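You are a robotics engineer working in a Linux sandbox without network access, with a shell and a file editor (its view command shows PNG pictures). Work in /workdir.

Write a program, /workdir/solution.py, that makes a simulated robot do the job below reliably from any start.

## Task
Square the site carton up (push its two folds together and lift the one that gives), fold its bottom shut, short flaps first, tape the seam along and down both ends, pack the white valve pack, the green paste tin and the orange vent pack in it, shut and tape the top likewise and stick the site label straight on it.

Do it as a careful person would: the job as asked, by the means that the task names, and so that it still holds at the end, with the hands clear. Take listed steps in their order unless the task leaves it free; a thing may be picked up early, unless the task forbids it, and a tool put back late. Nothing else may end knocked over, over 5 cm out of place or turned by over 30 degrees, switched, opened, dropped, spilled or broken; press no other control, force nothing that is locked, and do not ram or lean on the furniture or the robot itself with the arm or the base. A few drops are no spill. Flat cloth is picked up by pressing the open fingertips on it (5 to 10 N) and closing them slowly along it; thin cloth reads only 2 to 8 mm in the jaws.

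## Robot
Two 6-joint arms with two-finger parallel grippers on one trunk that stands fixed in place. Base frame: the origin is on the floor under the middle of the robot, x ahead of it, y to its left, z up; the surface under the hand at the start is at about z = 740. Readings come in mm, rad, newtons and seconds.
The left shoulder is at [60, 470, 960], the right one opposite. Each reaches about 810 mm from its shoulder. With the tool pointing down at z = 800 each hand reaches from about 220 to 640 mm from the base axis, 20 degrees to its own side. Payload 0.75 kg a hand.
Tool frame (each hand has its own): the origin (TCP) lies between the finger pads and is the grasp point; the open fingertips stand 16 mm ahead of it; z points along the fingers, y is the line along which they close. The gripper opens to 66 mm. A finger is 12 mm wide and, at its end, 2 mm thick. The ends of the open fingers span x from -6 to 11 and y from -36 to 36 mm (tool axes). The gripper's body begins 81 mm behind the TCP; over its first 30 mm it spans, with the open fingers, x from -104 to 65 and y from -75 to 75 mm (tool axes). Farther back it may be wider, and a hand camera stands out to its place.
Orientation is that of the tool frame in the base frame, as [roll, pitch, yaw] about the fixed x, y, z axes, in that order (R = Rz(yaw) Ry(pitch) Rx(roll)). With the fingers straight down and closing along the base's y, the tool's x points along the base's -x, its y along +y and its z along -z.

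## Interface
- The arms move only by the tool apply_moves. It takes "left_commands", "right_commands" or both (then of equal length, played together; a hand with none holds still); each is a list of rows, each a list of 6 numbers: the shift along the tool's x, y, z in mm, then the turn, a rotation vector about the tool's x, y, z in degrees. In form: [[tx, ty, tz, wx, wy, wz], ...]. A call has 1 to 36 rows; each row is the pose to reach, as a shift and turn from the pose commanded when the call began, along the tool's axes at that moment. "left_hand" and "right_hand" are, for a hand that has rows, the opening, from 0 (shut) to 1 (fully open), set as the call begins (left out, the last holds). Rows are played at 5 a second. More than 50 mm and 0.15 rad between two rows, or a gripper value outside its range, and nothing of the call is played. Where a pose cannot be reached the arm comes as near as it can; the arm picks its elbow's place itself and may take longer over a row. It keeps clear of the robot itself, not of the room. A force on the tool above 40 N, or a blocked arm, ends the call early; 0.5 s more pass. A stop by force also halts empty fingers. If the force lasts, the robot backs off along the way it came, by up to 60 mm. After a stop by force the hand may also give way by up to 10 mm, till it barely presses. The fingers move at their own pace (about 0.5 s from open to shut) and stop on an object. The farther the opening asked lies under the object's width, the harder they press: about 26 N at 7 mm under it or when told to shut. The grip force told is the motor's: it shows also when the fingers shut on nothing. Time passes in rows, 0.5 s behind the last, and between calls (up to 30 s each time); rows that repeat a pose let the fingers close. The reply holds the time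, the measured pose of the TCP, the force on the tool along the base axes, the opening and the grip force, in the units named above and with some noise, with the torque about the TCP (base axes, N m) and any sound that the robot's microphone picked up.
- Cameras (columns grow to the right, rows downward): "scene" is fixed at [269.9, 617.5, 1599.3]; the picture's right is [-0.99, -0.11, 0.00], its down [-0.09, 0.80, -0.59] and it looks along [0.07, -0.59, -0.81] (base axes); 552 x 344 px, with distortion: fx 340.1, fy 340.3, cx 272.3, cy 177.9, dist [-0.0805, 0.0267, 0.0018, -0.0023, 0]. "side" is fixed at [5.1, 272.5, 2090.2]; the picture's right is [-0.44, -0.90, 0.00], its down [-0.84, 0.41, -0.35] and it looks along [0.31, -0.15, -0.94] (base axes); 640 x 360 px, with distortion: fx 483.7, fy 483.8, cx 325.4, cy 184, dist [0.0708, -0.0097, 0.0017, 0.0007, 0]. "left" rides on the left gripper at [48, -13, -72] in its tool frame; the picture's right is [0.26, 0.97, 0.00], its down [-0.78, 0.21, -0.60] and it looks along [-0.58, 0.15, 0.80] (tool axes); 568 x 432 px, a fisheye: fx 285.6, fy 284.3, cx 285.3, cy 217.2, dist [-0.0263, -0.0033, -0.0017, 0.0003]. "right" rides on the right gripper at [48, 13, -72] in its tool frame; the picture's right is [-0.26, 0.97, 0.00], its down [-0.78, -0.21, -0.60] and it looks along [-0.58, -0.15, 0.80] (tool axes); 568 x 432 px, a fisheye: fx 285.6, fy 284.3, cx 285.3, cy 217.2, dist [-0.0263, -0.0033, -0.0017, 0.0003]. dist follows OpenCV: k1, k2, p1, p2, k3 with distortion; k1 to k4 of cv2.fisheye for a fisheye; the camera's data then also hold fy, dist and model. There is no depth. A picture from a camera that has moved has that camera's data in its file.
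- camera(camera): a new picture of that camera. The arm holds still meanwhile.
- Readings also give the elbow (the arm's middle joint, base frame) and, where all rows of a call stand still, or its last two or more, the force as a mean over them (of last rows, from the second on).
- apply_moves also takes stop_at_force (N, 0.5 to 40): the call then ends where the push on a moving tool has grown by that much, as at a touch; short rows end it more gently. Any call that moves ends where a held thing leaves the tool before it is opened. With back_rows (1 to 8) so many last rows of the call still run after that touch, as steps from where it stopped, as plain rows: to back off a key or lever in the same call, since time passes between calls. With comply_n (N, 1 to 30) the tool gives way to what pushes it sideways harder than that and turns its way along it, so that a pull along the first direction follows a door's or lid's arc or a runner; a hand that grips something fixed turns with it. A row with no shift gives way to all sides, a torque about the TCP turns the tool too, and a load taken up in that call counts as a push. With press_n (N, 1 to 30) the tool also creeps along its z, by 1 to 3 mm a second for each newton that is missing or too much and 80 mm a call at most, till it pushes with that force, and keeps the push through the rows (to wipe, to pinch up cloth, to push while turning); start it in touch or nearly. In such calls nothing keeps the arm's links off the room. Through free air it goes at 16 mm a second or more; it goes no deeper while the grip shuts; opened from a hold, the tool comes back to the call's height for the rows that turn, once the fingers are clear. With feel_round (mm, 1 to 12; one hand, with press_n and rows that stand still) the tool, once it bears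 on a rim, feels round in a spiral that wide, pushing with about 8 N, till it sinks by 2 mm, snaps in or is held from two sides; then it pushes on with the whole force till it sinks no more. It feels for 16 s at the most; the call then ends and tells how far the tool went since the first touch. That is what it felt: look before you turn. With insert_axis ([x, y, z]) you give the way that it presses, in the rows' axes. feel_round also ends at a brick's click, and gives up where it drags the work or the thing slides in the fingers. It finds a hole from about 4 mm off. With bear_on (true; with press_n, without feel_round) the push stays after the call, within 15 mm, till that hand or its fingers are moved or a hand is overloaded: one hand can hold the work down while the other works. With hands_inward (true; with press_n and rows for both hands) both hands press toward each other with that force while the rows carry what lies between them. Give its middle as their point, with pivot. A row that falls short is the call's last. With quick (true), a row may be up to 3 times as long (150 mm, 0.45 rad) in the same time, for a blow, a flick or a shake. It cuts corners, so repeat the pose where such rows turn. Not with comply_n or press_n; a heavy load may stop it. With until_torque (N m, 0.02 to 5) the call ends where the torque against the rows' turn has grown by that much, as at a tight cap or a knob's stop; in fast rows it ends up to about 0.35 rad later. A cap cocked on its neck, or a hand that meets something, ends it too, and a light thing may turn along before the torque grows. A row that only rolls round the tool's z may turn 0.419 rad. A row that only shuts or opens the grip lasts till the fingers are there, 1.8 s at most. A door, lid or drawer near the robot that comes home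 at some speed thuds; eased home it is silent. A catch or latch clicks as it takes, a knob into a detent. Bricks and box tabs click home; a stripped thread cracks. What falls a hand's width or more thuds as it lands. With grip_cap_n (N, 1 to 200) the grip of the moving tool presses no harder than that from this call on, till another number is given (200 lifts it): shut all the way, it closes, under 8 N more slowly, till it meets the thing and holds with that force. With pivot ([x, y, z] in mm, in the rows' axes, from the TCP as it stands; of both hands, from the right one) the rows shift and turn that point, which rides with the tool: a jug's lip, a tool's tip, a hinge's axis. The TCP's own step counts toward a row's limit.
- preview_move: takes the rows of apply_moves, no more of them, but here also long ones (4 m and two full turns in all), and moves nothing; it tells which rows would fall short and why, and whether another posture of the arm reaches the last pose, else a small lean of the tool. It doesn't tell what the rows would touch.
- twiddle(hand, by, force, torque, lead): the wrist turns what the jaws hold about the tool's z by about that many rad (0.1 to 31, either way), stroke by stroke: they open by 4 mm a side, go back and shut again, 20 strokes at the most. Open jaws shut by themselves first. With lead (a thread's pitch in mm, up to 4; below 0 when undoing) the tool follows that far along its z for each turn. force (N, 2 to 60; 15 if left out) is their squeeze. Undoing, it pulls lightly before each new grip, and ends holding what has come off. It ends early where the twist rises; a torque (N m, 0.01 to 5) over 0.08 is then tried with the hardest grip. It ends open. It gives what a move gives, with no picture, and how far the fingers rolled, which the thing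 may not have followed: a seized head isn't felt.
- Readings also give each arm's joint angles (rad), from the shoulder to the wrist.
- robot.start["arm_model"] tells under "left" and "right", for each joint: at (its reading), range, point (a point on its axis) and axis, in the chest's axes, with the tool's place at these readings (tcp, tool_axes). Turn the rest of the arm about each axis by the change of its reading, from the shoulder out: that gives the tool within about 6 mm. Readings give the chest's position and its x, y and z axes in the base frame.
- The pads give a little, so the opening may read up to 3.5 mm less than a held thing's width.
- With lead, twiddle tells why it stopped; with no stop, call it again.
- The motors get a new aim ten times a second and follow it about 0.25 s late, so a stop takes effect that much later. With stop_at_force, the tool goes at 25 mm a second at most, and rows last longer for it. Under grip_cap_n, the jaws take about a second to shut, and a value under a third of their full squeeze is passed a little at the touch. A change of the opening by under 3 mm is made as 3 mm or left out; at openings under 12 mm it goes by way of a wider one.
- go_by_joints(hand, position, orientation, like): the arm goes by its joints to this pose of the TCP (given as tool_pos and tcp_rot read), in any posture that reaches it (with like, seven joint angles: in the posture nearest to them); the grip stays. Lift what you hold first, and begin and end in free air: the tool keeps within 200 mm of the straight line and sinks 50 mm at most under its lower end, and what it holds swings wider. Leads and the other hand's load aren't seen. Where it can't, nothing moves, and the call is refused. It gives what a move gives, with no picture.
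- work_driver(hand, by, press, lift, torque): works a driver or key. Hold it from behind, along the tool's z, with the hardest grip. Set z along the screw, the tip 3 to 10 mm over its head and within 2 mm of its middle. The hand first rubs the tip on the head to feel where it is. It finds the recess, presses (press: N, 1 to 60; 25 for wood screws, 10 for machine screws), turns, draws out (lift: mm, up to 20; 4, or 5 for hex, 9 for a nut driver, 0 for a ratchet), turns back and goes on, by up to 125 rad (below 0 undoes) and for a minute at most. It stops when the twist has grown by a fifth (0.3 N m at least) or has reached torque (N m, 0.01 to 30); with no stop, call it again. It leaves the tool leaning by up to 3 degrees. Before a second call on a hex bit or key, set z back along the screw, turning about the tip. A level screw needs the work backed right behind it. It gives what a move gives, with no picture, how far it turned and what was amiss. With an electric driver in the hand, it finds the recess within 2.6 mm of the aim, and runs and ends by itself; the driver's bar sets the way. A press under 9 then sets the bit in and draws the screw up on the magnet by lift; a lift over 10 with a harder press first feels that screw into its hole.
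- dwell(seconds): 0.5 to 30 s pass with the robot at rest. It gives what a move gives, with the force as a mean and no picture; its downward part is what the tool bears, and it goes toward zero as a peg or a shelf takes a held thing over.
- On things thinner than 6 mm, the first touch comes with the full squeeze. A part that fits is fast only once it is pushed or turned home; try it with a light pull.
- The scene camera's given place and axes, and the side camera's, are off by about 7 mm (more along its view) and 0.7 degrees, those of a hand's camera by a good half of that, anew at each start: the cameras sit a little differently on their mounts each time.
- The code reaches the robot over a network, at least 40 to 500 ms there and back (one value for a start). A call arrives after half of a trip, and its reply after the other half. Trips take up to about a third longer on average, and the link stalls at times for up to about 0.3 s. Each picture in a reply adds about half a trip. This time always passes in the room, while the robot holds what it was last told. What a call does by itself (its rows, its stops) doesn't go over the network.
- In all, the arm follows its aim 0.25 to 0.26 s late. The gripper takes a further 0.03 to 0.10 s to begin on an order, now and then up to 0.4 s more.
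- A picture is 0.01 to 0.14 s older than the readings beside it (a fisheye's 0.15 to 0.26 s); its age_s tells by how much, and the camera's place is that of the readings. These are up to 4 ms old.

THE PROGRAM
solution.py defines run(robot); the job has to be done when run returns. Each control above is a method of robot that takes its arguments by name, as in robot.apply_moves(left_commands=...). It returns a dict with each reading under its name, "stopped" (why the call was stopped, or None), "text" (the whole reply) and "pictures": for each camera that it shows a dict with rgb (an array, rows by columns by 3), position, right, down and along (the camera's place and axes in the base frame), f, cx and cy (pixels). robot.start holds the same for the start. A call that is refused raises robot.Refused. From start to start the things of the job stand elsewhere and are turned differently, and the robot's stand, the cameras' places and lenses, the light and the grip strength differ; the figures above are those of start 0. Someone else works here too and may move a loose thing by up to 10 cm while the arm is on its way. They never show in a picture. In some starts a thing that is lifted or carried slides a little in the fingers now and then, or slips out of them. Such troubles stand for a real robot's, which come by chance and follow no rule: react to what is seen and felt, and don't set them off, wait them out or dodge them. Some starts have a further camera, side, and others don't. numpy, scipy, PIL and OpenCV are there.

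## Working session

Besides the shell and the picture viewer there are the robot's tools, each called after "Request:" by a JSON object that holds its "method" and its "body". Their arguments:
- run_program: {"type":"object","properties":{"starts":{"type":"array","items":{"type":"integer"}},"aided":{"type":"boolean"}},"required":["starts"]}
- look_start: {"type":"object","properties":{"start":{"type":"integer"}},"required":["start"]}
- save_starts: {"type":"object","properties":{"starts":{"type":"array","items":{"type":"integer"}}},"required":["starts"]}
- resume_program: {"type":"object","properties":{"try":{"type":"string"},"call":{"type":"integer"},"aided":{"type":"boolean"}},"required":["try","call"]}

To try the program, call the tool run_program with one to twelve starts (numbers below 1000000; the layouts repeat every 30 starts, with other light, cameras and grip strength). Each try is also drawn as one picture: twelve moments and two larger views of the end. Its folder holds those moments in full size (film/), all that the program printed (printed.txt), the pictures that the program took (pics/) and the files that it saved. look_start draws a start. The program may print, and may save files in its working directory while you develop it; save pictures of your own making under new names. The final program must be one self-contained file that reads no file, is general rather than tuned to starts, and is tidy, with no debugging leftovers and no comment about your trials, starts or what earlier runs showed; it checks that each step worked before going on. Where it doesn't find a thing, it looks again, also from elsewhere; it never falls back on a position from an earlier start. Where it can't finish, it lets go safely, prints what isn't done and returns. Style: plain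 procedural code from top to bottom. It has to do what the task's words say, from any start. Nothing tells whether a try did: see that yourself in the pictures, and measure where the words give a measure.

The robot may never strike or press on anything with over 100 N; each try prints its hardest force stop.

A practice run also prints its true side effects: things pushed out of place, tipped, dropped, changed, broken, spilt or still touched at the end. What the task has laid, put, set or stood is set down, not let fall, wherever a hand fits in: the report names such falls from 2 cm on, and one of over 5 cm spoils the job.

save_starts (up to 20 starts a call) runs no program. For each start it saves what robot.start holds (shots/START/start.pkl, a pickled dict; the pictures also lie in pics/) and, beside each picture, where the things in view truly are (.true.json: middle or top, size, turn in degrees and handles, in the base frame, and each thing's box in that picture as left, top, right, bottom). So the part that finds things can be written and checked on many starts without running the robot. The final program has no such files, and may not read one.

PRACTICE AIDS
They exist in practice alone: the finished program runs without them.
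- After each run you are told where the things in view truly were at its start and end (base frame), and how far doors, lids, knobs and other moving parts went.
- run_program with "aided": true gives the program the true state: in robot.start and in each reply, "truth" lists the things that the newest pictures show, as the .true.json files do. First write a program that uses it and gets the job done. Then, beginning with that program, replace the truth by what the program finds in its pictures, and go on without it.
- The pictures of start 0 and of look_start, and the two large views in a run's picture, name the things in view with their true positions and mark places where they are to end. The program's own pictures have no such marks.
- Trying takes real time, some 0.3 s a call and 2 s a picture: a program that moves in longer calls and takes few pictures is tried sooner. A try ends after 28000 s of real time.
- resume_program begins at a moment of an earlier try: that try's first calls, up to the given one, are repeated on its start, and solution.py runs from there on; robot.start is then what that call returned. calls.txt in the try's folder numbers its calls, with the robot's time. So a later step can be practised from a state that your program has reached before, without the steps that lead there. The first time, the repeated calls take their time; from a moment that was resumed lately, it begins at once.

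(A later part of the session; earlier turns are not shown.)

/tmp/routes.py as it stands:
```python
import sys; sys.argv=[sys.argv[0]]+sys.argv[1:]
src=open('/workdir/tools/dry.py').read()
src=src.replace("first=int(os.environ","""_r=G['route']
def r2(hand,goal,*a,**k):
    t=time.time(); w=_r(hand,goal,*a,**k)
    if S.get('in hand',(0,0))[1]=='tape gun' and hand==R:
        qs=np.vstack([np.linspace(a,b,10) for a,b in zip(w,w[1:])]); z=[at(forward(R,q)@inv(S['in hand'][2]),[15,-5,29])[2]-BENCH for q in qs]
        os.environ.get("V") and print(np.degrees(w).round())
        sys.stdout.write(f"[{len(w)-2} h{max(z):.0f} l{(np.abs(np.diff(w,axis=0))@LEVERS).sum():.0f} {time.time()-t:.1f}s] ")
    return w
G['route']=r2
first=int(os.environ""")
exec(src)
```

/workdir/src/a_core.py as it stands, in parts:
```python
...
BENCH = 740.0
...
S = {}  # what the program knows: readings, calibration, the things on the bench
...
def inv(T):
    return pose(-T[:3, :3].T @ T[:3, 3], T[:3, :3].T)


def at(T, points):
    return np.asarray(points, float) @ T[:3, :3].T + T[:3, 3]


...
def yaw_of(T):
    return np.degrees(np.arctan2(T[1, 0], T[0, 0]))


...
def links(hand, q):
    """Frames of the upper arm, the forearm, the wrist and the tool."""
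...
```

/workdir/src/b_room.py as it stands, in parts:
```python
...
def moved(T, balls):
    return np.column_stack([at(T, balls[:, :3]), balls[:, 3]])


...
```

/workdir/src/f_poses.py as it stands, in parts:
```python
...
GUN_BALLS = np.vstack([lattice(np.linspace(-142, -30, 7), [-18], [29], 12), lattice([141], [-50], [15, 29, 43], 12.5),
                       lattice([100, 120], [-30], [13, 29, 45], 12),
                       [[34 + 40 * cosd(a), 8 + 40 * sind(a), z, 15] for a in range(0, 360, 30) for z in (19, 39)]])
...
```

```bash
cd /workdir && cat src/j_square.py
```

```text
# ---------------------------------------------------------------- squaring the carton and standing it up

def drag_flat(places, alongs):
    """Lead the flat carton through some places under the open fingertips of one hand or both."""
    ways = {hand: plan_press(hand, places, options)[1] for hand, options in alongs.items()}
    flat = "flat carton" in S["at"]
    for hand, way in ways.items():
        travel(hand, shifted(way[0], (110 if flat else 180) * Z), then=way * (len(ways) == 1),
               width=66 if len(ways) == 1 else 58)
    if flat and not still_there("flat carton", R):
        raise Trouble("the flat carton is no longer where it was")
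    press = {hand: -8 * Z for hand in ways}
    follow({hand: [shifted(way[0], 12 * Z)] for hand, way in ways.items()}, 90)
    follow({hand: way[:1] for hand, way in ways.items()}, 30, push={hand: 0 * Z for hand in ways})
    bear(press)
    follow({hand: way[1:] for hand, way in ways.items()}, 45, push=press)
    follow({hand: [shifted(way[-1], (way[-1] - tool(hand))[:3, 3] * [1, 1, 0])] for hand, way in ways.items()},
           30, push=press)
    for hand in ways:
        S["aim"][hand] = joints(hand)
    bear({hand: 0 * Z for hand in ways})
    follow({hand: [shifted(tool(hand), 50 * Z)] for hand in ways}, 70)
    note("flat carton", places[-1])


def plan_squaring(F, K, skip):
    """The flat carton's way to a place where it can be squared: slid there, or slid, turned and slid again."""
    rating, (G,) = plan_flat(F, K, skip)
    plans = [(rating + 4, [G])]
    for by in np.array([-70, -80, -60]) - yaw_of(F) if rating < 12 else ():
        first, (P,) = plan_turn(F, by, skip)
        Q = turning(P, by)[-1]
        second, (G,) = plan_flat(Q, K, skip)
        plans.append((min(first + 5, second), [P, Q, G]))
    return max(plans, key=lambda plan: plan[0])[1]


def prepare_squaring():
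    """Clear the goods and the gun out of the way, and bring the flat carton to where it has room."""
    loose = {*MOVABLE, "tape gun"}
    for attempt in range(8):
        K = S["work"] = plan_work(STILTS, loose)
        zones = [block(placed(K[0, 3] - 10, K[1, 3] + 15, 0), [420, 400, 400]), block(plan_packing(loose), [290, 240, 400])]
        F = see("flat carton")
        way = [F] if rate_flat(F, K, loose) > 12 - 2 * attempt else plan_squaring(F, K, loose)
        swept = [between(a, b, t) for a, b in zip([F] + way, way) for t in (0.25, 0.5, 0.75, 1) if way[0] is not F]
        fixed = make_room(zones + [block(W, [410, 290, 400]) for W in swept]
                          + [block(way[-1], [670, 290, 400], [-35, 0, 0])])
        if loose & fixed:
            loose -= fixed
        elif way[0] is F:
            return
        elif len(way) > 1 and np.hypot(*(way[0] - F)[:2, 3]) < 20:
            drag_flat([between(F, way[1], t) for t in np.linspace(0, 1, 5)], {L: (-120, -150), R: (100,)})
        elif np.hypot(*(way[0] - F)[:2, 3]) > 3:
            drag_flat([F, way[0]], {R: (0, 40, 80)})
    raise Trouble("the flat carton could not be brought to a place with room to square it")


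def note_opened():
    """The carton may be flat no longer: till it is seen again, it is taken to have sprung half open."""
    del S["room"]["flat carton"]
    note_carton(lying(front_wall(S["at"].pop("flat carton")), 28))


def open_fold(rise):
    """Push the flat carton's folds together and lift the right one; let go again if it does not give."""
    B = front_wall(S["at"]["flat carton"])
    stop = plan_stop(B)[1]
    travel(L, shifted(stop_finger(B, *stop, 14), 90 * Z), width=0)
    travel(R, shifted(fold_push(B, 2, 14), 90 * Z), width=24)
    if not still_there("flat carton", R):
        raise Trouble("the flat carton is no longer where it was")
    B = front_wall(S["at"]["flat carton"])
    floor = {L: stop_finger(B, *stop, 12), R: fold_push(B, 2, 34, 1.1 - fold_line(2)[2])}
    follow({hand: [shifted(T, 8 * Z)] for hand, T in floor.items()}, 70)
    follow({hand: [shifted(T, -3 * Z)] for hand, T in floor.items()}, 15, push={hand: -1.5 * Z for hand in SIDE})
    low = {hand: np.clip((tool(hand) - T)[2, 3], -4, 4) for hand, T in floor.items()}

    def right(angle, back=0.0):
        return fold_push(B, angle, back, rise + low[R])

    def squeeze(newtons):
        return {L: newtons * B[:3, 0] - 1.5 * Z, R: -newtons * B[:3, 0]}

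    note_opened()
    follow({R: [shifted(right(2, 30), 12 * Z)]}, 40)
    follow({R: [shifted(right(2, 8), 3 * Z)]}, 30)
    follow({L: [shifted(stop_finger(B, *stop), low[L] * Z)], R: [right(2)]}, 15, push=squeeze(1))
    bear(squeeze(6))
    follow({R: [right(11)]}, 25, push=squeeze(6))
    for share in (0.5, 0.67, 0.84, 1):
        bear(squeeze(share * hardest_squeeze(B)), 5)
    follow({R: [right(20), right(35)]}, 30, push=squeeze(9))
    spans = [np.linalg.norm(at(tool(R), TIP) - at(tool(L), TIP)),
             np.linalg.norm(at(right(35), TIP) - at(stop_finger(B, *stop), TIP))]
    if abs(spans[0] - spans[1] + 5) > 13:
        follow({R: [right(20), right(2)]}, 30, push=squeeze(5))
        bear(squeeze(0))
        follow({L: [floor[L], shifted(floor[L], 60 * Z)], R: [right(2, 12), shifted(right(2, 12), 60 * Z)]}, 60)
        return
    follow({R: [right(a) for a in (45, 57, 69, 80)]}, 45, push=squeeze(3))
    follow({R: [right(a) for a in (67, 54, 41, 28)]}, 45, push=squeeze(0))
    follow({L: [floor[L], shifted(floor[L], 60 * Z)], R: [right(28, 20), backed(right(28, 20), 50)]}, 60)


def fold_over():
    """Take the raised fold between the right fingers and bring it so far over that the tube springs back square."""
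    box = S["carton"]
    start, B = box["shear"] + 90, lying_on(box)
    stop = plan_stop(B, tilts=(47, 43, 39, 35), way=UNDER_WALL)[1]
    backing = [stop_finger(B, *stop, *step) for step in UNDER_WALL]
    travel(L, backing[0], then=backing, width=0)
    follow({L: backing[1:]}, 50)
    travel(R, fold_fork(B, start, 45), width=24)
    follow({R: [fold_fork(B, start, 8)]}, 40)
    way = np.linspace(start, max(start, stop[0] + 55), 7)  # till the left wall comes up to the left gripper's body
    follow({R: [fold_fork(B, a, b) for a, b in zip(way, (4, 3, 2, 1, 0, 0, 0))]}, 40, push={R: -2 * B[:3, 0] - 2 * Z})
    newtons = 15 if start < 60 else 8  # downward, so that stiff creases do not shove the tube's floor away along the bench
    bear({R: -newtons * (Z + 0.15 * B[:3, 0])})
    follow({L: backing[-2::-1]}, 70)
    follow({R: [fold_fork(B, a) for a in np.linspace(way[-1], 108, 4)[1:]]}, 25, push={R: -(newtons - 1) * Z})
    note_carton(lying(B, 108))
    travel(L, PARKED, width=66)
    seen, share = fit_carton(S["carton"], peer(L, at(B, 75 * Z), 400) + [look(R)], 20)
    farthest = 138 if share > 0.5 and seen["shear"] > 4 else 108
    follow({R: [fold_fork(B, a) for a in np.linspace(108, farthest, 4)]}, 40, push={R: -4 * Z})
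    follow({R: [fold_fork(B, a) for a in np.linspace(farthest, farthest - 42, 7)[1:]]}, 40, push={R: -2 * Z})
    withdraw(R, 30, 40, 50)
    note_carton(lying(B, farthest - 48))


def square_up():
    """Open the flat carton into a tube, and fold that over till it stays square."""
    for _ in range(14):
        if "flat carton" in S["at"]:
            S["pushes"] = S.get("pushes", 0) + 1
            if S["pushes"] > 1:
                prepare_squaring()
            open_fold((2.7, 1.2, 0.0, 1.8)[S["pushes"] % 4])
            continue
        B = lying_on(S["carton"])
        box = see_carton(S["carton"], play_mm=20, others=[lying(B, angle) for angle in (2, 15, 28, 60, 90)])
        if box["shear"] > -5 - 5 * S.get("overfolds", 0):
            return
        F = placed(*at(lying_on(box), 75 * X)[:2], yaw_of(box["K"]))
        if box["shear"] < -80:
            del S["room"]["carton"], S["carton"]
            note("flat carton", F)
        elif plan_stop(lying_on(box))[0] < 4:
            drag_flat([F, *plan_flat(F, S["work"], CARTON)[1]], {R: (0, 40, 80)})
            note_opened()
        else:
            fold_over()
            S["overfolds"] = min(S.get("overfolds", 0) + 1, 3)
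    raise Trouble("the carton could not be squared up")


def stand_up():
    """Take the lying tube by its upper near flap and the wall behind that, and stand it with that end up."""
    box = tube = S.setdefault("tube", S["carton"])
    for k in range(4):
        if k or S["mishaps"]:
            box = see_carton(S["carton"], others=[carton(S["work"]), tube])
        if box["K"][2, 2] > 0.5:
            return
        carry_carton(box, *raising_way(box, S["work"], *plan_raising(box, S["work"])[1]))
    raise Trouble("the carton does not stand")


def pinch(hand):
    if not 1.2 < set_grip(hand, 0, 4, grip_cap_n=200) < 7:
        raise Trouble("the carton's flap was missed")


def carry_carton(box, entry, carrying, leaving):
    travel(R, entry[0], then=entry + carrying + leaving, width=36)
    settle(R, entry[0])
    follow({R: entry[1:]}, 50)
    pinch(R)
    carry(R, np.zeros((0, 4)))
    follow({R: carrying[:-2]}, 90)
    follow({R: carrying[-2:]}, 35, push={R: -1 * Z})
    set_grip(R, 30)
    carry(R)
    note_carton(dict(box, K=carrying[-1] @ inv(entry[-1]) @ box["K"]))
    follow({R: leaving}, 70)


def carry_by_edges(poses, newtons):
    """Squeeze the carton between both hands by two upright edges, and take it through some poses."""
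    def squeeze(K, newtons, down=0.0):
        return {hand: -s * newtons * K[:3, :3] @ DIAGONAL - down * Z for hand, s in SIDE.items()}

    ways = {hand: plan_edge(hand, poses)[1] for hand in SIDE}
    for hand, way in ways.items():
        travel(hand, way[0], width=66)
    follow({hand: way[1:2] for hand, way in ways.items()}, 40, push=squeeze(poses[0], 0))
    bear(squeeze(poses[0], newtons), 5)
    for hand in SIDE:
        carry(hand, np.zeros((0, 4)))
    for k in range(1, len(poses)):
        follow({hand: [way[k + 1]] for hand, way in ways.items()}, 90 if k < len(poses) - 1 else 30,
               push=squeeze(poses[k], newtons))
    for hand in SIDE:
        carry(hand)
    bear(squeeze(poses[-1], newtons / 2, 3))
    bear(squeeze(poses[-1], 0), 5)
    follow({hand: way[-1:] for hand, way in ways.items()}, 50)


def place_carton(rate, seen=False):
    """See that the standing carton is at a place that is rated well, or else take it toward the work place."""
    for attempt in range(4):
        box = S["carton"] if seen and attempt == 0 else see_carton(S["carton"])
        off = gap(box["K"], S["work"])
        if rate(box["K"]) > 15 - 5 * attempt or np.hypot(*off[:2]) < 7 and abs(off[5]) < 2.5:
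            return box
        rating, way = plan_shift(box, S["work"])
        if rating > 0:
            carry_carton(box, *way)
            continue
        rating, (poses,) = choose(lambda poses: min(plan_edge(hand, poses)[0] for hand in SIDE),
                                  [(shifting(box["K"], between(box["K"], S["work"], t)),) for t in (1, 0.7, 0.4)], 5)
        if rating < 0:
            break
        carry_by_edges(poses, 12 if max(min(box["upper"]), min(box["lower"])) > 80 else 4)
        note_carton(dict(box, K=poses[-1]))
    if rate(S["carton"]["K"]) < 0:
        raise Trouble("the carton could not be put in place")
    return see_carton(S["carton"])


# ---------------------------------------------------------------- turning the carton over

def turn_over():
    """Roll the carton over between both hands, onto its taped end."""
    if "ways up" in S and min(see_carton(S["carton"], play_mm=22, others=S["ways up"])["lower"]) > 80:
        return
    box = place_carton(lambda K: plan_flip(K)[0] + 10, seen=True)
    poses = flipping(box["K"], *plan_flip(box["K"])[1])
    S["ways up"] = [box, carton(upright(poses[-1]), OPEN, SHUT)]
    carry_by_edges(poses, 15)
    see_carton(S["ways up"][1], play_mm=22, flaps=(12, 12, 12, 12))
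```

```bash
cd /workdir && cat tools/routes.py tools/routerep.py; sed -n 1,134p src/k_fold.py; cat src/l_pack.py
```

```text
import sys,os,shutil,types; sys.path.insert(0,'/workdir')
tr=sys.argv[1]; d='/tmp/x_'+tr; shutil.rmtree(d,ignore_errors=True); os.makedirs(d); os.chdir(d)
import dev; from dev import *
dev.checkpoint=lambda n:None; dev.watch=lambda:None
def old_settle(hand,T,within=1.5):
    if sys._getframe(1).f_code.co_name=='take_good': within=1.5
    for _ in range(3):
        if np.linalg.norm(gap(tool(hand),T)[:3])<=within: return
        dev.play({hand:solved(hand,[T])})
if tr<'095': dev.settle=old_settle
lg=dev.let_go
def let_go2(): peek(); lg()
dev.let_go=let_go2
import copy
f=dev.route; rec=[]
def route2(hand,goal):
    w=f(hand,goal); rec.append((S['robot'].n,'/'.join(x.name for x in traceback.extract_stack()[-4:-2]),hand,goal,w,copy.deepcopy({k:v for k,v in S.items() if k!='robot'}))); return w
dev.route=route2
go(types.SimpleNamespace(start={},Refused=KeyError,apply_moves=None,camera=None,dwell=None),1,14,replay=(tr,10000),retry=True)
pickle.dump(rec,open(f'/workdir/data/routes_{tr}.pkl','wb')); sys.stdout.write(open('log.txt').read()[-60:]+str(len(rec))+'\n')
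import sys; sys.path.insert(0,'/workdir')
from dev import *
redo=len(sys.argv)>1; tot=0; length=0
for f in sorted(glob.glob('/workdir/data/routes_*')):
    for n,wh,hand,goal,w,state in pickle.load(open(f,'rb')):
        S.update(state); t=time.time()
        if redo:
            try: w=route(hand,goal)
            except Trouble: print(f[-6:-4],n,wh,'NO WAY'); continue
        t=time.time()-t; tot+=t; length+=(np.abs(np.diff(w,axis=0))@LEVERS).sum()
        qs=np.vstack([np.linspace(a,b,40) for a,b in zip(w,w[1:])]); P=arm_balls(other(hand),S['aim'][other(hand)])
        names=list(S['room'])+['partner']
        D=np.array([[distance(b,bl) for bl in S['room'].values()]+[apart(b,P)] for b in (arm_balls(hand,q) for q in qs)])
        bad=[f'{names[k]} {D[0,k]:.0f}>{D[:,k].min():.0f}@{D[:,k].argmin()/40:.1f}>{D[-1,k]:.0f}' for k in range(len(names)) if D[:,k].min()<min(16,D[0,k]-3,D[-1,k]-3)]
        if bad or t>3 or 'tape_seam/press' in wh: print(f[-6:-4],n,wh,hand[0],len(w)-1,'%.1fs'%t,'q5min %.0f'%np.degrees(qs[:,4].min()),'len %.0f'%(np.abs(np.diff(w,axis=0))@LEVERS).sum(),'; '.join(bad))
print('time',tot,'length',length)


# ---------------------------------------------------------------- folding an end shut

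def folded(box, **angles_by_side):
    upper = box["upper"].copy()
    for name, angle in angles_by_side.items():
        upper[SIDES.index(name)] = angle
    return dict(box, upper=upper)


def fold_short(side, over):
    """Pinch a short flap, roll it inward, and press it so far over that it stays nearly flat."""
    box = S["carton"]
    start = box["upper"][side]

    def on(angle, tilt=0, width=34):
        return finger_on(box, side, angle, tilt, width, np.interp(angle, [90, 150], [52, 42]))

    if start < 45:
        travel(R, backed(on(start, start, BOARD), 50), width=40)
        follow({R: [on(start, start, BOARD)]}, 60)
        settle(R, on(start, start, BOARD))
        pinch(R)
        follow({R: [on(a, a, BOARD) for a in np.linspace(start, 58, 7)[1:]]}, 70)
        for angle, tilt, width in ((64, 48, 11), (71, 35, 20), (80, 18, 28), (90, 0, 34)):
            follow({R: [on(angle, tilt, width)]}, 60, grip={R: width})
        if opening(R) > 36:
            raise Trouble("the short flap has jammed between the fingers")
    else:
        travel(R, shifted(on(start), 50 * Z), width=34)
        follow({R: [on(start)]}, 50)
    follow({R: [on(a) for a in np.linspace(90, over, 4)]}, 50)
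    follow({R: [on(a) for a in np.linspace(over, over - 62, 4)[1:]]}, 50)
    withdraw(R, 0, 100)
    see_carton(folded(box, **{SIDES[side]: over / 2 + 3}), play_mm=22, flaps=(6, 6, 6, 6))


def fold_back_flap():
    """The right hand wedges both short flaps down, and the left one rolls the back flap over them."""
    box = S["carton"]
    grip, start = plan_pinch(box)[1], box["upper"][BACK]
    travel(L, backed(end_pinch(box, start, *grip), 55), width=36)
    follow({L: [end_pinch(box, start, *grip)]}, 60)
    settle(L, end_pinch(box, start, *grip))
    pinch(L)
    if max(box["upper"][[BACK, FRONT]]) < 20 or min(box["upper"][[NEAR, FAR]]) < 80:
        follow({L: [end_pinch(box, a, *grip) for a in (start / 2, 0)]}, 50)
        travel(R, wedge(box, 55), width=66)
        settle(R, wedge(box, 55))
        follow({R: [wedge(box, -18)]}, 40)
        follow({L: [end_pinch(box, a, *grip) for a in (12, 25, 38)]}, 50)
        set_grip(R, 44)
        follow({R: [wedge(box, 90)]}, 80)
        start = 38
    follow({L: [end_pinch(box, a, *grip) for a in np.linspace(start, 64, 5)[1:]]}, 50)
    box = see_carton(folded(box, far=88, back=62, near=88), (R,), flaps=(5, 10, 5, 10))
    if box["upper"][BACK] < 50:
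        raise Trouble("the back flap has not gone over the short ones")


def fold_front_flap():
    """One right finger pushes the front flap over while the other takes the back flap over from the left hand."""
    box = S["carton"]

    def on(angle):
        return finger_on(box, FRONT, angle, 0, 64, 55)

    start, inward = box["upper"][FRONT], box["K"][:3, 1]
    outside = shifted(on(start), -16 * inward)
    travel(R, shifted(outside, 45 * Z), width=64)
    follow({R: [outside]}, 60)
    rest, newtons = tool(L), 2.5
    for angle in np.interp((0.15, 0.3, 0.5, 0.7, 0.85), (0, 1), (start, 68)):
        push = newtons * cosd(angle) * inward
        follow({R: [shifted(on(angle), 2 * push)]}, 50, push={R: push, L: -push})
        newtons = np.clip(newtons + (tool(L) - rest)[:3, 3] @ inward / 6, 0, 7)
    follow({R: [shifted(on(68), 5 * inward)]}, 50, push={R: -2 * Z, L: 0 * Z})
    set_grip(L, 14)
    withdraw(L, 55, 0, 50)
    follow({R: [on(79), on(90)]}, 40, push={R: -2 * Z})
    bear({R: -6 * Z})
    box = see_carton(folded(box, far=90, back=80, near=90, front=82), (L,), 20, (0, 5, 0, 5))
    hold_shut()
    ease_off(R, 60)
    box = see_carton(dict(box, upper=np.array(SHUT, float)), (R,))
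    if at(inv(box["K"]) @ tool(L), TIP)[2] > HEIGHT / 2 + 9:
        raise Trouble("the long flaps do not lie flat")


def hold_shut():
    K = S["carton"]["K"]
    press_down(L, on_top(K, -70, 0, 0, *plan_near_hold(K)[1]), 8, 36)


def press_down(hand, T, newtons, width):
    travel(hand, shifted(T, 25 * Z), width=width)
    follow({hand: [T]}, 40, push={hand: 0 * Z})
    bear({hand: -newtons * Z})


def ease_off(hand, rise):
    bear({hand: 0 * Z})
    withdraw(hand, 0, rise)


def shut_end(over, anew=False):
    """Fold the upper end shut, short flaps first; the left hand stays on it."""
    box = S["carton"]
    if anew or S["mishaps"]:
        sprung = [dict(box, upper=np.array(upper, float)) for upper in
                  (OPEN, (0, 0, 70, 0), (70, 0, 70, 0), (87, 25, 87, 0), (87, 45, 87, 45), SHUT)]
        see_carton(box, flaps=(15, 15, 15, 15), others=sprung)
    elif min(box["lower"]) > 80:
        see_carton(box)
    S["work"] = plan_work(box["K"][2, 3] - BENCH, CARTON)
    if min(S["carton"]["upper"]) > 80:
        return hold_shut()
    for side in (NEAR, NEAR, NEAR, FAR, FAR, FAR):
        if S["carton"]["upper"][side] < 64:
            place_carton(rate_work, seen=True)
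            fold_short(side, over)
    if min(S["carton"]["upper"][[NEAR, FAR]]) < 58:
        raise Trouble("the short flaps do not stay down")
    place_carton(lambda K: rate_work(K) - 4 * max(0, yaw_of(K) - yaw_of(S["work"]) - 3), seen=True)
    fold_back_flap()
    fold_front_flap()


# ---------------------------------------------------------------- taping

def roll(stops, speed=25):
    """Lead the gun's roller through stops (x, z, pitch, push along x, push along z) in the plane of the seam.



# ---------------------------------------------------------------- packing

def plan_taking(name, T):
    return choose(lambda heading: rate_grip(R, name, T, packing_grip(name, heading)), product(headings(name)))


def seen_inside(name):
    """Whether a look into the open carton from above shows a good in it."""
    K = S["carton"]["K"]
    views = first_sight(R, (aimed(R, at(K, [0, 15, -HEIGHT / 2]), away * turn(heading * Z) @ turn(slope * Y) @ X, roll)
                            for away, slope, heading, roll in product((300, 340), (84, 76), (35, 10, 60), (0, 30, -30))))
    score = spot(THINGS[name][:1], views, K[:3, 3], np.full(2, 130), list(yaw_of(K) + np.arange(-90, 90, 15)),
                 lambda points: (np.abs(at(inv(K), points)[..., :2]) < [95, 60]).all(2))[0][0]
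    return score > 0.17


def pack(name):
    """Bring a good within the right hand's reach, and set it on the carton's floor."""
    def handy(T):
        return plan_taking(name, T)[0] > 14

    if name in S["packed"]:
        return
    S["work"] = plan_packing(MOVABLE)
    place_carton(lambda K: 99 if np.hypot(*(K - S["work"])[:2, 3]) < 15 and abs(yaw_of(K) - yaw_of(S["work"])) < 6 else 0)
    for _ in range(5):
        rating, (heading,) = plan_taking(name, see(name))
        if rating > 6:
            break
        if not (move_good(name, handy) or shove_good(name) or move_good(name, handy, -6)):
            raise Trouble(f"the {name} cannot be brought within reach")
    take_good(R, name, packing_grip(name, heading))
    box = S["carton"]
    inward, outward = stowing(box["K"], name, 38 * (sind(box["upper"][NEAR]) - sind(box["upper"][FAR])))
    travel(R, inward[0], then=inward, speed=150)
    settle(R, inward[0])
    check_hold()
    width = opening(R)
    follow({R: inward[1:3]}, 60)
    settle(R, inward[2])
    follow({R: inward[3:4]}, 40)
    if opening(R) > width + 0.7:
        raise Trouble(f"the {name} has caught on the carton")
    follow({R: inward[4:]}, 25, push={R: -1.5 * Z})
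    check_hold()
    release()
    del S["room"][name]
    S["packed"].add(name)
    follow({R: outward}, 60)
    if not seen_inside(name):
        S["doubts"].append(f"the {name} was let go in the carton but not seen there")


# ---------------------------------------------------------------- the label

def check_label():
    """Measure how the label lies on the carton's top."""
    views = [view for hand in SIDE for view in peer(hand, at(S["carton"]["K"], HEIGHT / 2 * Z), 320)]
    K = note_carton(fit_carton(S["carton"], views)[0])["K"]
    place, share, _ = fit(lambda p: [part(K @ placed(*p, HEIGHT / 2), (114, 76, 1), "white")],
                          [0, 32, 0], [20, 20, 10], views, CARTON, 20)
    print(f"Label: {place[2]:.1f} degrees askew")
    if share < 0.4 or abs(place[2]) > 6:
        S["doubts"].append("the label was not seen to lie straight on the carton")


def stick_label():
    """Peel the label off the feeder, lay it on the carton's top beside the seam and dab it down."""
    K = place_carton(lambda K: plan_label(K)[0])["K"]
    see("feeder", (L,))
    (skew,) = plan_label(K)[1]
    travel(L, peeling(skew)[0], width=24)
    settle(L, peeling(skew)[0], 1)
    follow({L: peeling(skew)[1:2]}, 30)
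    settle(L, peeling(skew)[1], 1)
    set_grip(L, 0, 4, grip_cap_n=200)
    follow({L: peeling(skew)[2:]}, 30)
    if stains([look(L)], at(S["at"]["feeder"], grid([-20, -30, 75], 5 * X, 5 * Y, 15, 13)), "white").mean() > 0.6:
        raise Trouble("the label has stayed on the feeder")
    carry(L, lattice([0, 15, 25], [-35, 0, 35], [30, 70, 110], 10))
    travel(L, laying(K, -28, 80, skew), speed=130)
    settle(L, laying(K, -28, 80, skew))
    follow({L: [laying(K, x, height, skew) for x, height in ((-28, 50), (-36, 35), (-42, 18), (-44, 6))]}, 25)
    carry(L)

    def dab(x, y, rise=0.0):
        return K @ tip_at([x, 34 + y, HEIGHT / 2 + 1 + rise], axes([0, 0.2, -1], x=-Y))

    press_down(R, dab(25, 0), 6, 0)
    set_grip(L, 7)
    follow({L: [laying(K, -74, 6, skew)]}, 20)
    follow({L: [laying(K, -104, 30, skew)]}, 40)
    travel(L, PARKED, width=66)
    for x, y in ((0, 0), (-38, 0), (-42, 24), (0, 26), (42, 24), (42, -24), (0, -26), (-42, -24)):
        ease_off(R, 14)
        follow({R: [dab(x, y, 14)]}, 80)
        follow({R: [dab(x, y)]}, 40, push={R: 0 * Z})
        bear({R: -8 * Z})
    ease_off(R, 60)
    check_label()
```

```bash
cd /workdir && ls data/routes_* && cat > tools/gunpaths.py <<'EOF'
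import sys; sys.path.insert(0,'/workdir')
from dev import *
for f in sorted(glob.glob('/workdir/data/routes_*'))[:int(sys.argv[1])]:
    first=True
    for n,wh,hand,goal,w,state in pickle.load(open(f,'rb')):
        if state.get('in hand',(0,0))[1]!='tape gun' or hand!=R: continue
        S.update(state)
        if first: print('==',f[-16:-4],'edge %.0f right edge %.0f'%(S['edge'],S['left edge']-1300),'home',S['gun home'][:2,3].round(),round(yaw_of(S['gun home']))); first=False
        qs=np.vstack([np.linspace(a,b,4)[1:] for a,b in zip(w,w[1:])]); qs=np.vstack([w[0],qs])
        out=[]
        for q in qs:
            G=links(R,q)[3]@inv(S['in hand'][2]); b=moved(G,GUN_BALLS); c=at(G,[15,-5,29])
            out.append('%.0f,%.0f^%.0f'%(c[0],c[1],(b[:,2]-b[:,3]).min()-BENCH))
        print(n,wh[-24:],' '.join(out))
EOF
python3 tools/gunpaths.py 12; grep -n "def swing" -A22 src/a_core.py; grep -n "GUN_BALLS =" -B1 -A4 src/*.py; grep -n "def gun_grip" -A25 src/f_poses.py
```

```text
data/routes_094_start61.pkl
data/routes_094_start69.pkl
data/routes_094_start73.pkl
data/routes_094_start78.pkl
== _094_start61 edge 202 right edge -848 home [ 478. -481.] 10
87 make_room/lay_gun 490,-483^47 518,-523^54 538,-570^55 548,-624^52
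321 tape_shut/tape_seam 547,-620^46 581,-599^91 604,-583^121 621,-575^157 635,-438^172 617,-334^148 591,-257^134
370 tape_shut/lay_gun 200,-42^227 227,-67^212 244,-87^207 253,-103^217 276,-139^175 293,-156^192 330,-166^265 415,-194^292 507,-271^329 579,-403^364 606,-482^272 597,-560^170 548,-624^52
697 tape_shut/tape_seam 546,-618^45 564,-496^69 544,-421^65 536,-396^50 549,-364^51 559,-330^54 568,-293^60
745 tape_shut/lay_gun 225,3^153 254,-16^149 275,-33^156 288,-47^177 371,-109^141 482,-186^243 600,-412^363 620,-490^269 604,-565^167 549,-623^44
855 put_gun_back/lay_gun 551,-624^47 541,-570^54 521,-523^56 493,-483^52
== _094_start69 edge 296 right edge -950 home [ 505. -559.] 17
89 make_room/lay_gun 520,-558^48 538,-586^52 554,-615^53 567,-646^52
125 make_room/lay_gun 562,-649^45 565,-664^48 566,-680^50 567,-696^52
318 tape_shut/tape_seam 563,-697^44 617,-513^86 615,-371^114 606,-246^134
368 tape_shut/lay_gun 216,-28^226 271,-65^213 312,-104^213 341,-141^227 427,-193^212 527,-276^296 609,-446^400 638,-534^281 624,-623^166 568,-695^37
735 tape_shut/tape_seam 566,-695^44 595,-573^53 599,-480^49 608,-410^40 610,-370^43 609,-328^49 607,-284^60
785 tape_shut/lay_gun 243,-25^151 299,-35^101 348,-25^151 410,-21^291 542,-190^153 607,-414^93 567,-696^53
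893 put_gun_back/lay_gun 567,-696^43 560,-647^53 545,-602^56 521,-559^52
== _094_start73 edge 290 right edge -944 home [ 577. -588.] 34
116 make_room/lay_gun 589,-580^42 591,-609^46 590,-640^49 586,-671^52
310 tape_shut/tape_seam 581,-678^47 617,-549^79 618,-450^93 619,-376^102 615,-335^109 609,-294^120 599,-253^134
358 tape_shut/lay_gun 195,-53^230 226,-76^219 247,-96^220 262,-114^233 362,-154^211 485,-227^304 595,-411^414 636,-498^296 632,-591^181 585,-671^61
711 tape_shut/tape_seam 581,-668^39 595,-547^51 585,-459^49 582,-400^40 581,-365^44 578,-329^50 574,-292^60
758 tape_shut/lay_gun 244,12^151 308,6^106 361,15^163 422,15^310 559,-156^175 627,-386^113 586,-670^66
867 put_gun_back/lay_gun 585,-664^42 590,-636^46 593,-610^49 593,-584^52
== _094_start78 edge 238 right edge -800 home [ 438. -434.] 16
84 make_room/lay_gun 451,-434^49 477,-488^65 481,-552^66 460,-621^52
282 tape_shut/tape_seam 459,-620^49 528,-528^82 561,-443^93 591,-371^102 596,-329^109 597,-286^119 593,-241^134
334 tape_shut/lay_gun 180,-70^227 211,-99^212 232,-125^206 244,-147^212 260,-163^199 272,-177^195 283,-189^199 340,-205^256 414,-248^355 480,-343^450 540,-438^299 530,-543^170 460,-621^52
697 tape_shut/tape_seam 459,-619^48 494,-527^50 512,-458^42 541,-404^33 551,-368^38 559,-329^47 564,-288^60
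746 tape_shut/lay_gun 229,9^149 288,-33^148 331,-79^155 360,-125^173 377,-194^143 380,-240^157 392,-271^214 454,-334^174 498,-460^129 461,-620^53
855 put_gun_back/lay_gun 454,-622^49 479,-554^65 477,-490^66 454,-434^52
339:def swing(goals, speed=200, **options):
340-    """Go to joint angles on a straight line of the joints."""
341-    play(paced({hand: np.linspace(S["aim"][hand], q, 16) for hand, q in goals.items()}, speed), **options)
342-
343-
344-def settle(hand, T, within=1.5):
345-    """Take out what the soft joints have left over at a pose in free air."""
346-    for _ in range(3):
347-        short = gap(tool(hand), T)[:3]
348-        if np.linalg.norm(short) < within:
349-            return
350-        trust_reading(hand)
351-        play({hand: [reached(hand, T)]})
352-        if gap(tool(hand), T)[:3] @ unit(short) > 8:
353-            raise Trouble(f"something is in the {hand} hand's way")
354-
355-
356-def bear(push, rows=4):
357-    """Change the force with which the hands push where they stand."""
358-    play({hand: [S["aim"][hand]] * rows for hand in push}, push=push)
359-
360-
361-def set_grip(hand, width, rows=3, **options):
src/f_poses.py-75-ROLLER = np.array([141.0, -50, 29])
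src/f_poses.py:76:GUN_BALLS = np.vstack([lattice(np.linspace(-142, -30, 7), [-18], [29], 12), lattice([141], [-50], [15, 29, 43], 12.5),
src/f_poses.py-77-                       lattice([100, 120], [-30], [13, 29, 45], 12),
src/f_poses.py-78-                       [[34 + 40 * cosd(a), 8 + 40 * sind(a), z, 15] for a in range(0, 360, 30) for z in (19, 39)]])
src/f_poses.py-79-
src/f_poses.py-80-
69:def gun_grip(slant):
70-    """The tool in the gun's frame, on its handle and slanted toward its nose."""
71-    return pose([-58, -18, 23], axes([sind(slant), 0, -cosd(slant)], x=X))
72-
73-
74-GUN_GRIP = gun_grip(45)
75-ROLLER = np.array([141.0, -50, 29])
76-GUN_BALLS = np.vstack([lattice(np.linspace(-142, -30, 7), [-18], [29], 12), lattice([141], [-50], [15, 29, 43], 12.5),
77-                       lattice([100, 120], [-30], [13, 29, 45], 12),
78-                       [[34 + 40 * cosd(a), 8 + 40 * sind(a), z, 15] for a in range(0, 360, 30) for z in (19, 39)]])
79-
80-
81-def gun_on(K, x, z, pitch):
82-    """The gun's frame with its roller's axle at x and z in the plane of the seam, nose down by a pitch."""
83-    rotation = turn(pitch * Y) @ turn(90 * X)
84-    return K @ pose(np.array([x, 0, z]) - rotation @ ROLLER, rotation)
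85-
86-
87-def on_edge(K, end, tilt, sense, skew, width=66.0):
88-    """Open fingers astride an upright edge, the far front one (end 1) or the near back one (-1)."""
89-    inward = end * np.array([-cosd(45 + skew), sind(45 + skew), 0])
90-    middle = end * np.array([LENGTH - width * sind(45 + skew), width * cosd(45 + skew) - WIDTH, 0]) / 2
91-    return K @ tip_at(middle - 20 * Z - inward * (5 + 4 * abs(sind(tilt))),
92-                      axes(inward * cosd(tilt) - Z * sind(tilt), y=sense * np.cross(Z, inward)))
93-
94-
```

```bash
cd /workdir && grep -n "held gun" -B3 -A3 dev.py | head -40; for s in 62 63 65 66 67 68 72 75 76 77 79 82; do echo "-- $s"; grep "held gun" runs/096_start$s/log.txt | cut -c1-150; done
```

```text
122-        log(where().split('/')[-1],name,r is not False,T[:2,3].round(),round(yaw_of(T)),*(('err',(mine(G[:3,3])-T[:3,3])[:2],float(wrap(yaw_of(S['frame']@G)-yaw_of(T),180))) if G is not None else ()))
123-    wrap_fn('see',a_see); wrap_fn('still_there',a_see)
124-    def a_gun(r,*a):
125:        G=tool(R)@inv(S['in hand'][2]); log('held gun',r,'off grip',gap(GUN_GRIP,S['in hand'][2]),*(('roller err',at(gun_true(),ROLLER)-at(G,ROLLER)) if S['robot'].fresh else ()))
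126-    wrap_fn('see_held_gun',a_gun)
127-    def a_best(r,*a,**k):
128-        if where().endswith('fold_over'): log('fork check',round(r[0]['shear']),'%.2f'%r[1],*(('true',carton_error(r[0])[4]) if carton_error(r[0]) else ()))
-- 62
 107 held gun True off grip [-1.4  0.  -0.3 -0.3 -5.4 -0.1] roller err [-1.7 -2.8 -1.1]
 317 held gun True off grip [ 0.  0.  0.  0. -6.  0.] roller err [ 5.3 10.6  1.3]
 367 held gun True off grip [ -3.4   0.1   0.7   0.6 -13.8   0.3] roller err [2.3 1.9 2.8]
 680 held gun True off grip [-0.3 -0.1  0.   0.2 -5.2 -0.3] roller err [0.2 1.5 3.6]
 760 held gun True off grip [-0.2 -0.1 -0.4 -0.1 -5.5 -0.2] roller err [-0.7 -3.6  1.2]
 867 held gun True off grip [-0.3  0.   0.2  0.2 -5.6 -0. ] roller err [-1.8 -2.9 -7.6]
-- 63
 110 held gun True off grip [ 0.5 -0.   0.   0.2 -0.7 -0.1] roller err [-0.7 -2.7 -5.5]
 337 held gun True off grip [ 0.6 -0.1 -0.3 -0.3 -3.7 -0.3] roller err [-0.7  4.8  2.6]
 387 held gun True off grip [ -7.5  -0.   -0.1  -0.7 -11.   -0.6] roller err [-0.6 -3.4  1.7]
 714 held gun True off grip [-8.5  0.  -0.  -0.5 -5.  -0.4] roller err [-4.2  1.2  6.8]
 762 held gun True off grip [-11.1   0.    0.2  -0.1  -8.5  -0.2] roller err [-1.5 -2.9 -1.8]
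 871 held gun True off grip [ 0.9  0.   0.3  0.1 -1.4 -0.1] roller err [-0.2 -1.9 -2.5]
-- 65
  88 held gun True off grip [-0.6 -0.1 -0.5  0.1 -4.6 -0.3] roller err [-0.   2.8  4.3]
 288 held gun True off grip [-1.  -0.  -0.1 -0.1 -2.4 -0.1] roller err [1.1 6.9 3.9]
 341 held gun True off grip [-4.7 -0.  -0.1 -0.  -5.3  0. ] roller err [-1.7  0.2 -0.1]
 714 held gun True off grip [-0.1 -0.1 -0.1 -0.  -4.2 -0.2] roller err [ 3.9 10.9  2.9]
 764 held gun True off grip [-4.2 -0.1 -0.5 -0.  -6.3 -0. ] roller err [-0.9  0.8  2.5]
 882 held gun True off grip [-0.4  0.   0.  -0.1 -2.3 -0. ] roller err [-0.6  3.9 -8.5]
-- 66
 329 held gun True off grip [-4.2 -0.  -1.  -0.2 -6.  -0.1] roller err [-3.2 -2.1  6.6]
 380 held gun True off grip [-5.   0.1 -0.5 -0.  -6.  -0.1] roller err [-2.2 -5.   1.2]
 716 held gun True off grip [-10.5  -0.   -0.2  -0.3  -6.9  -0.2] roller err [-1.6  1.  13.2]
 767 held gun True off grip [-8.   0.   0.3 -0.3 -7.5 -0.2] roller err [-3.5 -7.9  2.5]
-- 67
  86 held gun True off grip [ -0.8   0.    0.1  -0.1 -11.4  -0. ] roller err [-0.2 -2.   3. ]
 364 held gun True off grip [-0.5 -0.   0.1  0.3 -5.2 -0. ] roller err [2.  2.6 1.9]
 416 held gun True off grip [-11.7  -0.2  -0.5   0.3  -2.8  -0.4] roller err [-2.1 -4.2 -4.5]
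 456 held gun True off grip [-1.  -0.  -0.  -0.  -6.6 -0. ] roller err [3.1 5.5 3.9]
-- 68
 108 held gun True off grip [-0.7 -0.  -0.2  0.1 -5.3 -0.2] roller err [-0.5 -2.5  1.9]
 333 held gun True off grip [-0.8 -0.   0.2  0.5 -5.1 -0.1] roller err [0.8 3.2 2.8]
 384 held gun True off grip [-4.3 -0.   0.4  0.7 -5.4 -0. ] roller err [-1.7 -5.  -3. ]
 717 held gun True off grip [-1.  -0.1 -0.5  0.  -5.9 -0.2] roller err [-0.7  1.6  2.4]
 766 held gun True off grip [-6.5 -0.2 -0.6 -0.2 -6.9 -0.6] roller err [-2.4 -6.1  5.9]
 873 held gun True off grip [-0.5 -0.  -0.2 -0.1 -5.1 -0.2] roller err [-1.2 -2.7  1.3]
-- 72
  87 held gun True off grip [-0.3 -0.1  0.1  0.3 -4.  -0.1] roller err [-1.1 -1.1 -2.6]
 282 held gun True off grip [ -0.4   0.    0.2   0.2 -10.3  -0. ] roller err [2.  0.4 0.9]
 334 held gun True off grip [ -5.6   0.1   0.5   0.1 -11.2   0.3] roller err [ 0.1 -1.6  6.4]
 680 held gun True off grip [-11.   -0.1  -0.1  -0.3  -6.   -0.3] roller err [-1.6 -3.1  7.6]
 730 held gun True off grip [-10.4   0.   -0.1  -0.6  -7.3  -0.3] roller err [-3.3 -6.  10.9]
 838 held gun True off grip [ 0.1 -0.   0.3  0.1 -8.1 -0.2] roller err [-0.2 -1.3  3.9]
-- 75
  87 held gun True off grip [-0.7 -0.1 -0.2  0.1 -5.4 -0.2] roller err [ 2.  -1.9 -1.8]
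 329 held gun True off grip [-0.1 -0.1 -0.3 -0.  -6.7 -0.2] roller err [0.8 1.7 2.2]
 381 held gun True off grip [-5.  -0.  -0.6 -0.2 -8.1 -0.1] roller err [ 1.  -4.   2.5]
 731 held gun True off grip [-0.1 -0.1 -0.1  0.1 -5.8 -0.2] roller err [2.  2.9 1.9]
 783 held gun True off grip [-4.8  0.   0.3  0.3 -6.7  0.1] roller err [ 1.3 -5.9  1.1]
 896 held gun True off grip [-1.4  0.1  0.4  0.  -5.9 -0. ] roller err [-0.2 -1.4  0.4]
-- 76
  86 held gun True off grip [-0.4  0.   0.2 -0.3 -2.3  0. ] roller err [ 1.2 -2.7 -8.8]
 335 held gun True off grip [-1.  -0.  -0.2 -0.1 -5.4 -0.1] roller err [-2.2 -0.2  2.4]
 386 held gun True off grip [-5.   0.  -0.3 -0.3 -6.4 -0. ] roller err [-0.8 -4.5  6.5]
 721 held gun True off grip [-10.4   0.    0.4   0.   -2.9   0.1] roller err [-1.7 -1.8 12.9]
 774 held gun True off grip [-6.2 -0.   0.1  0.1 -6.2 -0. ] roller err [-3.9 -6.5  3.4]
 884 held gun True off grip [-0.6 -0.  -0.2 -0.3 -2.2 -0.2] roller err [-0.6 -1.1  0.8]
-- 77
  96 held gun True off grip [-0.7 -0.   0.4 -0.  -4.9 -0.2] roller err [-1.5 -2.  -4.1]
 313 held gun True off grip [-0.4 -0.1 -0.3 -0.3 -5.4 -0.2] roller err [0.2 3.2 2.8]
 425 held gun True off grip [-0.9  0.   0.  -0.3 -5.9  0. ] roller err [-1.  -1.5  2.6]
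 828 held gun False off grip [-19.2   0.   17.6   0.2 -26.6   0.2] roller err [1.5 1.7 4.8]
 832 held gun False off grip [-19.9   0.1  17.6   0.2 -17.6   0.3] roller err [-0.6 -0.1  1.2]
 855 held gun True off grip [-1.3  0.   0.3  0.1 -5.5 -0. ] roller err [1.5 2.3 5. ]
 905 held gun True off grip [-5.9  0.1  0.1 -0.3 -5.6  0.1] roller err [-0.5 -2.8  1.5]
1015 held gun True off grip [-0.5 -0.   0.3  0.2 -4.4 -0.2] roller err [-0.3 -2.4 -1.9]
-- 79
  89 held gun True off grip [-4.3 -0.1 -0.1 -0.3 -6.6 -0.6] roller err [-4.9 -1.9  3.9]
 300 held gun True off grip [-0.1 -0.1 -0.2 -0.2 -5.8 -0.2] roller err [-2.5 -0.1  1.9]
 355 held gun True off grip [-3.3 -0.   0.   0.1 -5.5 -0. ] roller err [ 0.5 -2.  -0.9]
 711 held gun True off grip [-11.7  -0.1  -0.3  -0.2  -6.9  -0.2] roller err [ 0.6  3.  15.2]
 765 held gun True off grip [-7.6 -0.2 -0.2  0.1 -5.  -0.5] roller err [-5.3 -4.4 -2.5]
 804 held gun True off grip [-1.1 -0.1 -0.2 -0.3 -6.3 -0.3] roller err [-1.7  0.9  4.8]
 855 held gun True off grip [-4.2 -0.1 -0.3 -0.  -6.3 -0.2] roller err [-3.3 -3.   3.7]
 964 held gun True off grip [-0.5 -0.1 -0.3 -0.1 -5.6 -0.3] roller err [-1.8 -2.5  2.9]
-- 82
 125 held gun True off grip [-0.3 -0.  -0.2 -0.1 -2.7 -0.3] roller err [-0.3 -1.  -2. ]
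 379 held gun True off grip [-1.5 -0.   0.4  0.2 -4.9 -0.1] roller err [0.7 2.5 4.1]
 430 held gun True off grip [-6.9 -0.   0.5 -0.3 -6.5 -0.5] roller err [-4.  -4.   6.6]
 850 held gun True off grip [-1.6 -0.1 -0.3 -0.1 -5.4 -0.2] roller err [-0.5  0.7  3. ]
 900 held gun True off grip [-6.7 -0.1 -0.2 -0.6 -8.9 -0.8] roller err [-2.6 -2.5  6.9]
1009 held gun True off grip [ 0.4 -0.   0.3  0.1 -3.2 -0.1] roller err [ 2.  -0.  -5.8]
```

```bash
cd /workdir && sed -n 215,360p src/a_core.py
```

```text
def force(hand):
    return np.array(S["reply"][hand + "_force"], float)


def take_readings(reply):
    S["reply"] = {k: v for k, v in reply.items() if k != "pictures"}
    for hand in SIDE:
        told = np.array(reply[hand + "_joint angles"])[[0, 1, 3, 4, 5, 6]]
        fine = from_motors(hand, read_pose(reply, hand))
        S["read"][hand] = fine if fine is not None and np.abs(fine - told).max() < 0.02 else told


def trust_reading(hand):
    """In free air the reading shows where the motors are aimed."""
    q = S["read"][hand]
    S["command"][hand] = to_motors(hand, q - sag(hand, q) + FRICTION * S["drag"][hand])
    S["aim"][hand], S["push"][hand] = joints(hand), np.zeros(3)


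def commands(hand, path, push):
    """Motor poses that bring the true tool along a path of joint angles, against sag and friction."""
    out, drag = [], S["drag"][hand]
    before = S["aim"][hand] - sag(hand, S["aim"][hand], S["push"][hand])
    for q, now in zip(path, np.linspace(S["push"][hand], push, len(path) + 1)[1:]):
        strained = q - sag(hand, q, now)
        drag = np.clip(drag + (strained - before) / 0.002, -1, 1)
        before = strained
        out.append((to_motors(hand, strained - S["offset"][hand] + FRICTION * drag), drag, q, now))
    return out


def play(paths, grip=None, push=None, **options):
    """Play joint paths of equal length, a row a point.

    The hands named in push bear on something, with a force that changes steadily to the one given."""
    push = push or {}
    paths = {**{hand: [S["aim"][hand]] * len(next(iter(paths.values()))) for hand in push}, **paths}
    steps = {hand: commands(hand, path, push.get(hand, np.zeros(3))) for hand, path in paths.items()}
    first = {hand: S["command"][hand] for hand in paths}
    rows = {hand: [] for hand in paths}
    for k in range(len(next(iter(steps.values())))):
        hops = [gap(first[hand], steps[hand][k][0]) for hand in paths]
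        parts = int(max(max(np.linalg.norm(d[:3]) / 48, np.linalg.norm(d[3:]) / 8.3) for d in hops)) + 1
        for hand in paths:
            T, *rest = steps[hand][k]
            rows[hand] += [(between(first[hand], T, (i + 1) / parts), *rest) for i in range(parts)]
            first[hand] = T
    total = len(rows[hand])
    size = -(-total // -(-total // 36))
    for k in range(0, total, size):
        call = dict(options)
        for hand in paths:
            moves = [inv(S["command"][hand]) @ T for T, *_ in rows[hand][k:k + size]]
            call[hand + "_commands"] = [np.r_[M[:3, 3], angles(M[:3, :3])].round(3).tolist() for M in moves]
            if grip and hand in grip and k == 0:
                call[hand + "_hand"] = float(np.clip(grip[hand] / 66, 0, 1))
        reply = S["robot"].apply_moves(**call)
        take_readings(reply)
        stopped = reply["stopped"] or ""
        for hand in paths:
            S["command"][hand], S["drag"][hand], S["aim"][hand], S["push"][hand] = rows[hand][k:k + size][-1]
            if stopped or hand not in push:
                trust_reading(hand)
        if "now the measured" in stopped:
            S["command"] = {hand: read_pose(reply, hand) for hand in SIDE}
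        if "held thing left" in stopped and all(S["held"][hand] is None for hand in SIDE if f"{hand} hand" in stopped):
            done = min(k + int(re.search(r"row (\d+)", stopped)[1]), total) - 1
            rest = {hand: [q for _, _, q, _ in rows[hand][done:]] if hand in paths
                    else [S["aim"][hand]] * (total - done) for hand in SIDE}
            play(rest, push={**{h: S["push"][h] for h in SIDE if h not in paths}, **push}, **options)
            return
        if stopped:
            S["push"] = {hand: np.zeros(3) for hand in SIDE}
            raise Trouble(stopped)


def paced(paths, speed):
    """Resample joint paths of equal length to rows at a tool speed (mm/s), easing in and out."""
    cost = 0
    for hand, path in paths.items():
        tools = [forward(hand, q) for q in path]
        hops = np.array([gap(a, b) for a, b in zip(tools, tools[1:])])
        cost = np.maximum(cost, np.maximum.reduce([
            np.linalg.norm(hops[:, :3], axis=1), 5.0 * np.linalg.norm(hops[:, 3:], axis=1),
            170 * np.abs(np.diff(path, axis=0)).max(1)]))
    way = np.r_[0, np.cumsum(cost + 1e-6)]
    count = int(way[-1] / (speed / 5)) + 1
    pace = np.minimum(1.0, 0.4 * np.minimum(np.arange(1, count + 3), np.arange(count + 2, 0, -1)))
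    if way[-1] < 8:
        pace = np.ones(1)
    marks = np.cumsum(pace) / pace.sum() * way[-1]
    return {hand: np.column_stack([np.interp(marks, way, column) for column in np.array(path).T])
            for hand, path in paths.items()}


def reached(hand, T):
    """Joint angles for a pose. If it is just out of reach, the tool leans a little about the point it works with."""
    q, point = inverse(hand, T), at(T, S["point"][hand])
    for lean in (1, 2, 3, 4.5, 6, 8, 10):
        if leeway(q) < 0:
            leaning = [turned(T, point, lean * unit(axis)) for axis in product((-1, 0, 1), repeat=3) if any(axis)]
            q = max((inverse(hand, W) for W in leaning), key=leeway)
    if leeway(q) < 0:
        raise Trouble(f"the {hand} arm cannot reach along its way")
    return q


def solved(hand, poses):
    return np.array([reached(hand, T) for T in poses])


def follow(ways, speed=150, **options):
    """Lead the tools through lists of poses of equal length, in straight lines."""
    paths = {}
    for hand, way in ways.items():
        way = [forward(hand, S["aim"][hand])] + list(way)
        parts = max(1, 12 // (len(way) - 1))
        paths[hand] = solved(hand, way[:1] + [between(a, b, (i + 1) / parts)
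                                              for a, b in zip(way, way[1:]) for i in range(parts)])
    play(paced(paths, speed), **options)


def swing(goals, speed=200, **options):
    """Go to joint angles on a straight line of the joints."""
    play(paced({hand: np.linspace(S["aim"][hand], q, 16) for hand, q in goals.items()}, speed), **options)


def settle(hand, T, within=1.5):
    """Take out what the soft joints have left over at a pose in free air."""
    for _ in range(3):
        short = gap(tool(hand), T)[:3]
        if np.linalg.norm(short) < within:
            return
        trust_reading(hand)
        play({hand: [reached(hand, T)]})
        if gap(tool(hand), T)[:3] @ unit(short) > 8:
            raise Trouble(f"something is in the {hand} hand's way")


def bear(push, rows=4):
    """Change the force with which the hands push where they stand."""
    play({hand: [S["aim"][hand]] * rows for hand in push}, push=push)
```

```bash
cd /workdir && nproc && sed -i 's/def route2(hand,goal):/def route2(hand,goal,*a):/; s/w=f(hand,goal); rec/w=f(hand,goal,*a); rec/' tools/routes.py && (for s in 62 63 65 66 67 68 72 75 76 77 79 82; do echo 096_start$s; done | OMP_NUM_THREADS=1 timeout 550 xargs -P 4 -n 1 python3 tools/routes.py 2>&1 | tail -30)
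```

```text
2
ck t=1873
 878 == 14 clear the hands t=1914
 880 END t=1924
146
ck t=1691
 842 == 14 clear the hands t=1727
 844 END t=1737
139
ck t=1767
 901 == 14 clear the hands t=1820
 903 END t=1830
147
1350 FAILED Trouble('too many mishaps') attempt:95 < go:146
270
ck t=2007
1020 == 14 clear the hands t=2042
1022 END t=2052
181
ck t=1809
 889 == 14 clear the hands t=1845
 891 END t=1856
146
ck t=1856
 968 == 14 clear the hands t=1888
 970 END t=1898
154
ck t=2031
1014 == 14 clear the hands t=2068
1016 END t=2078
170
```

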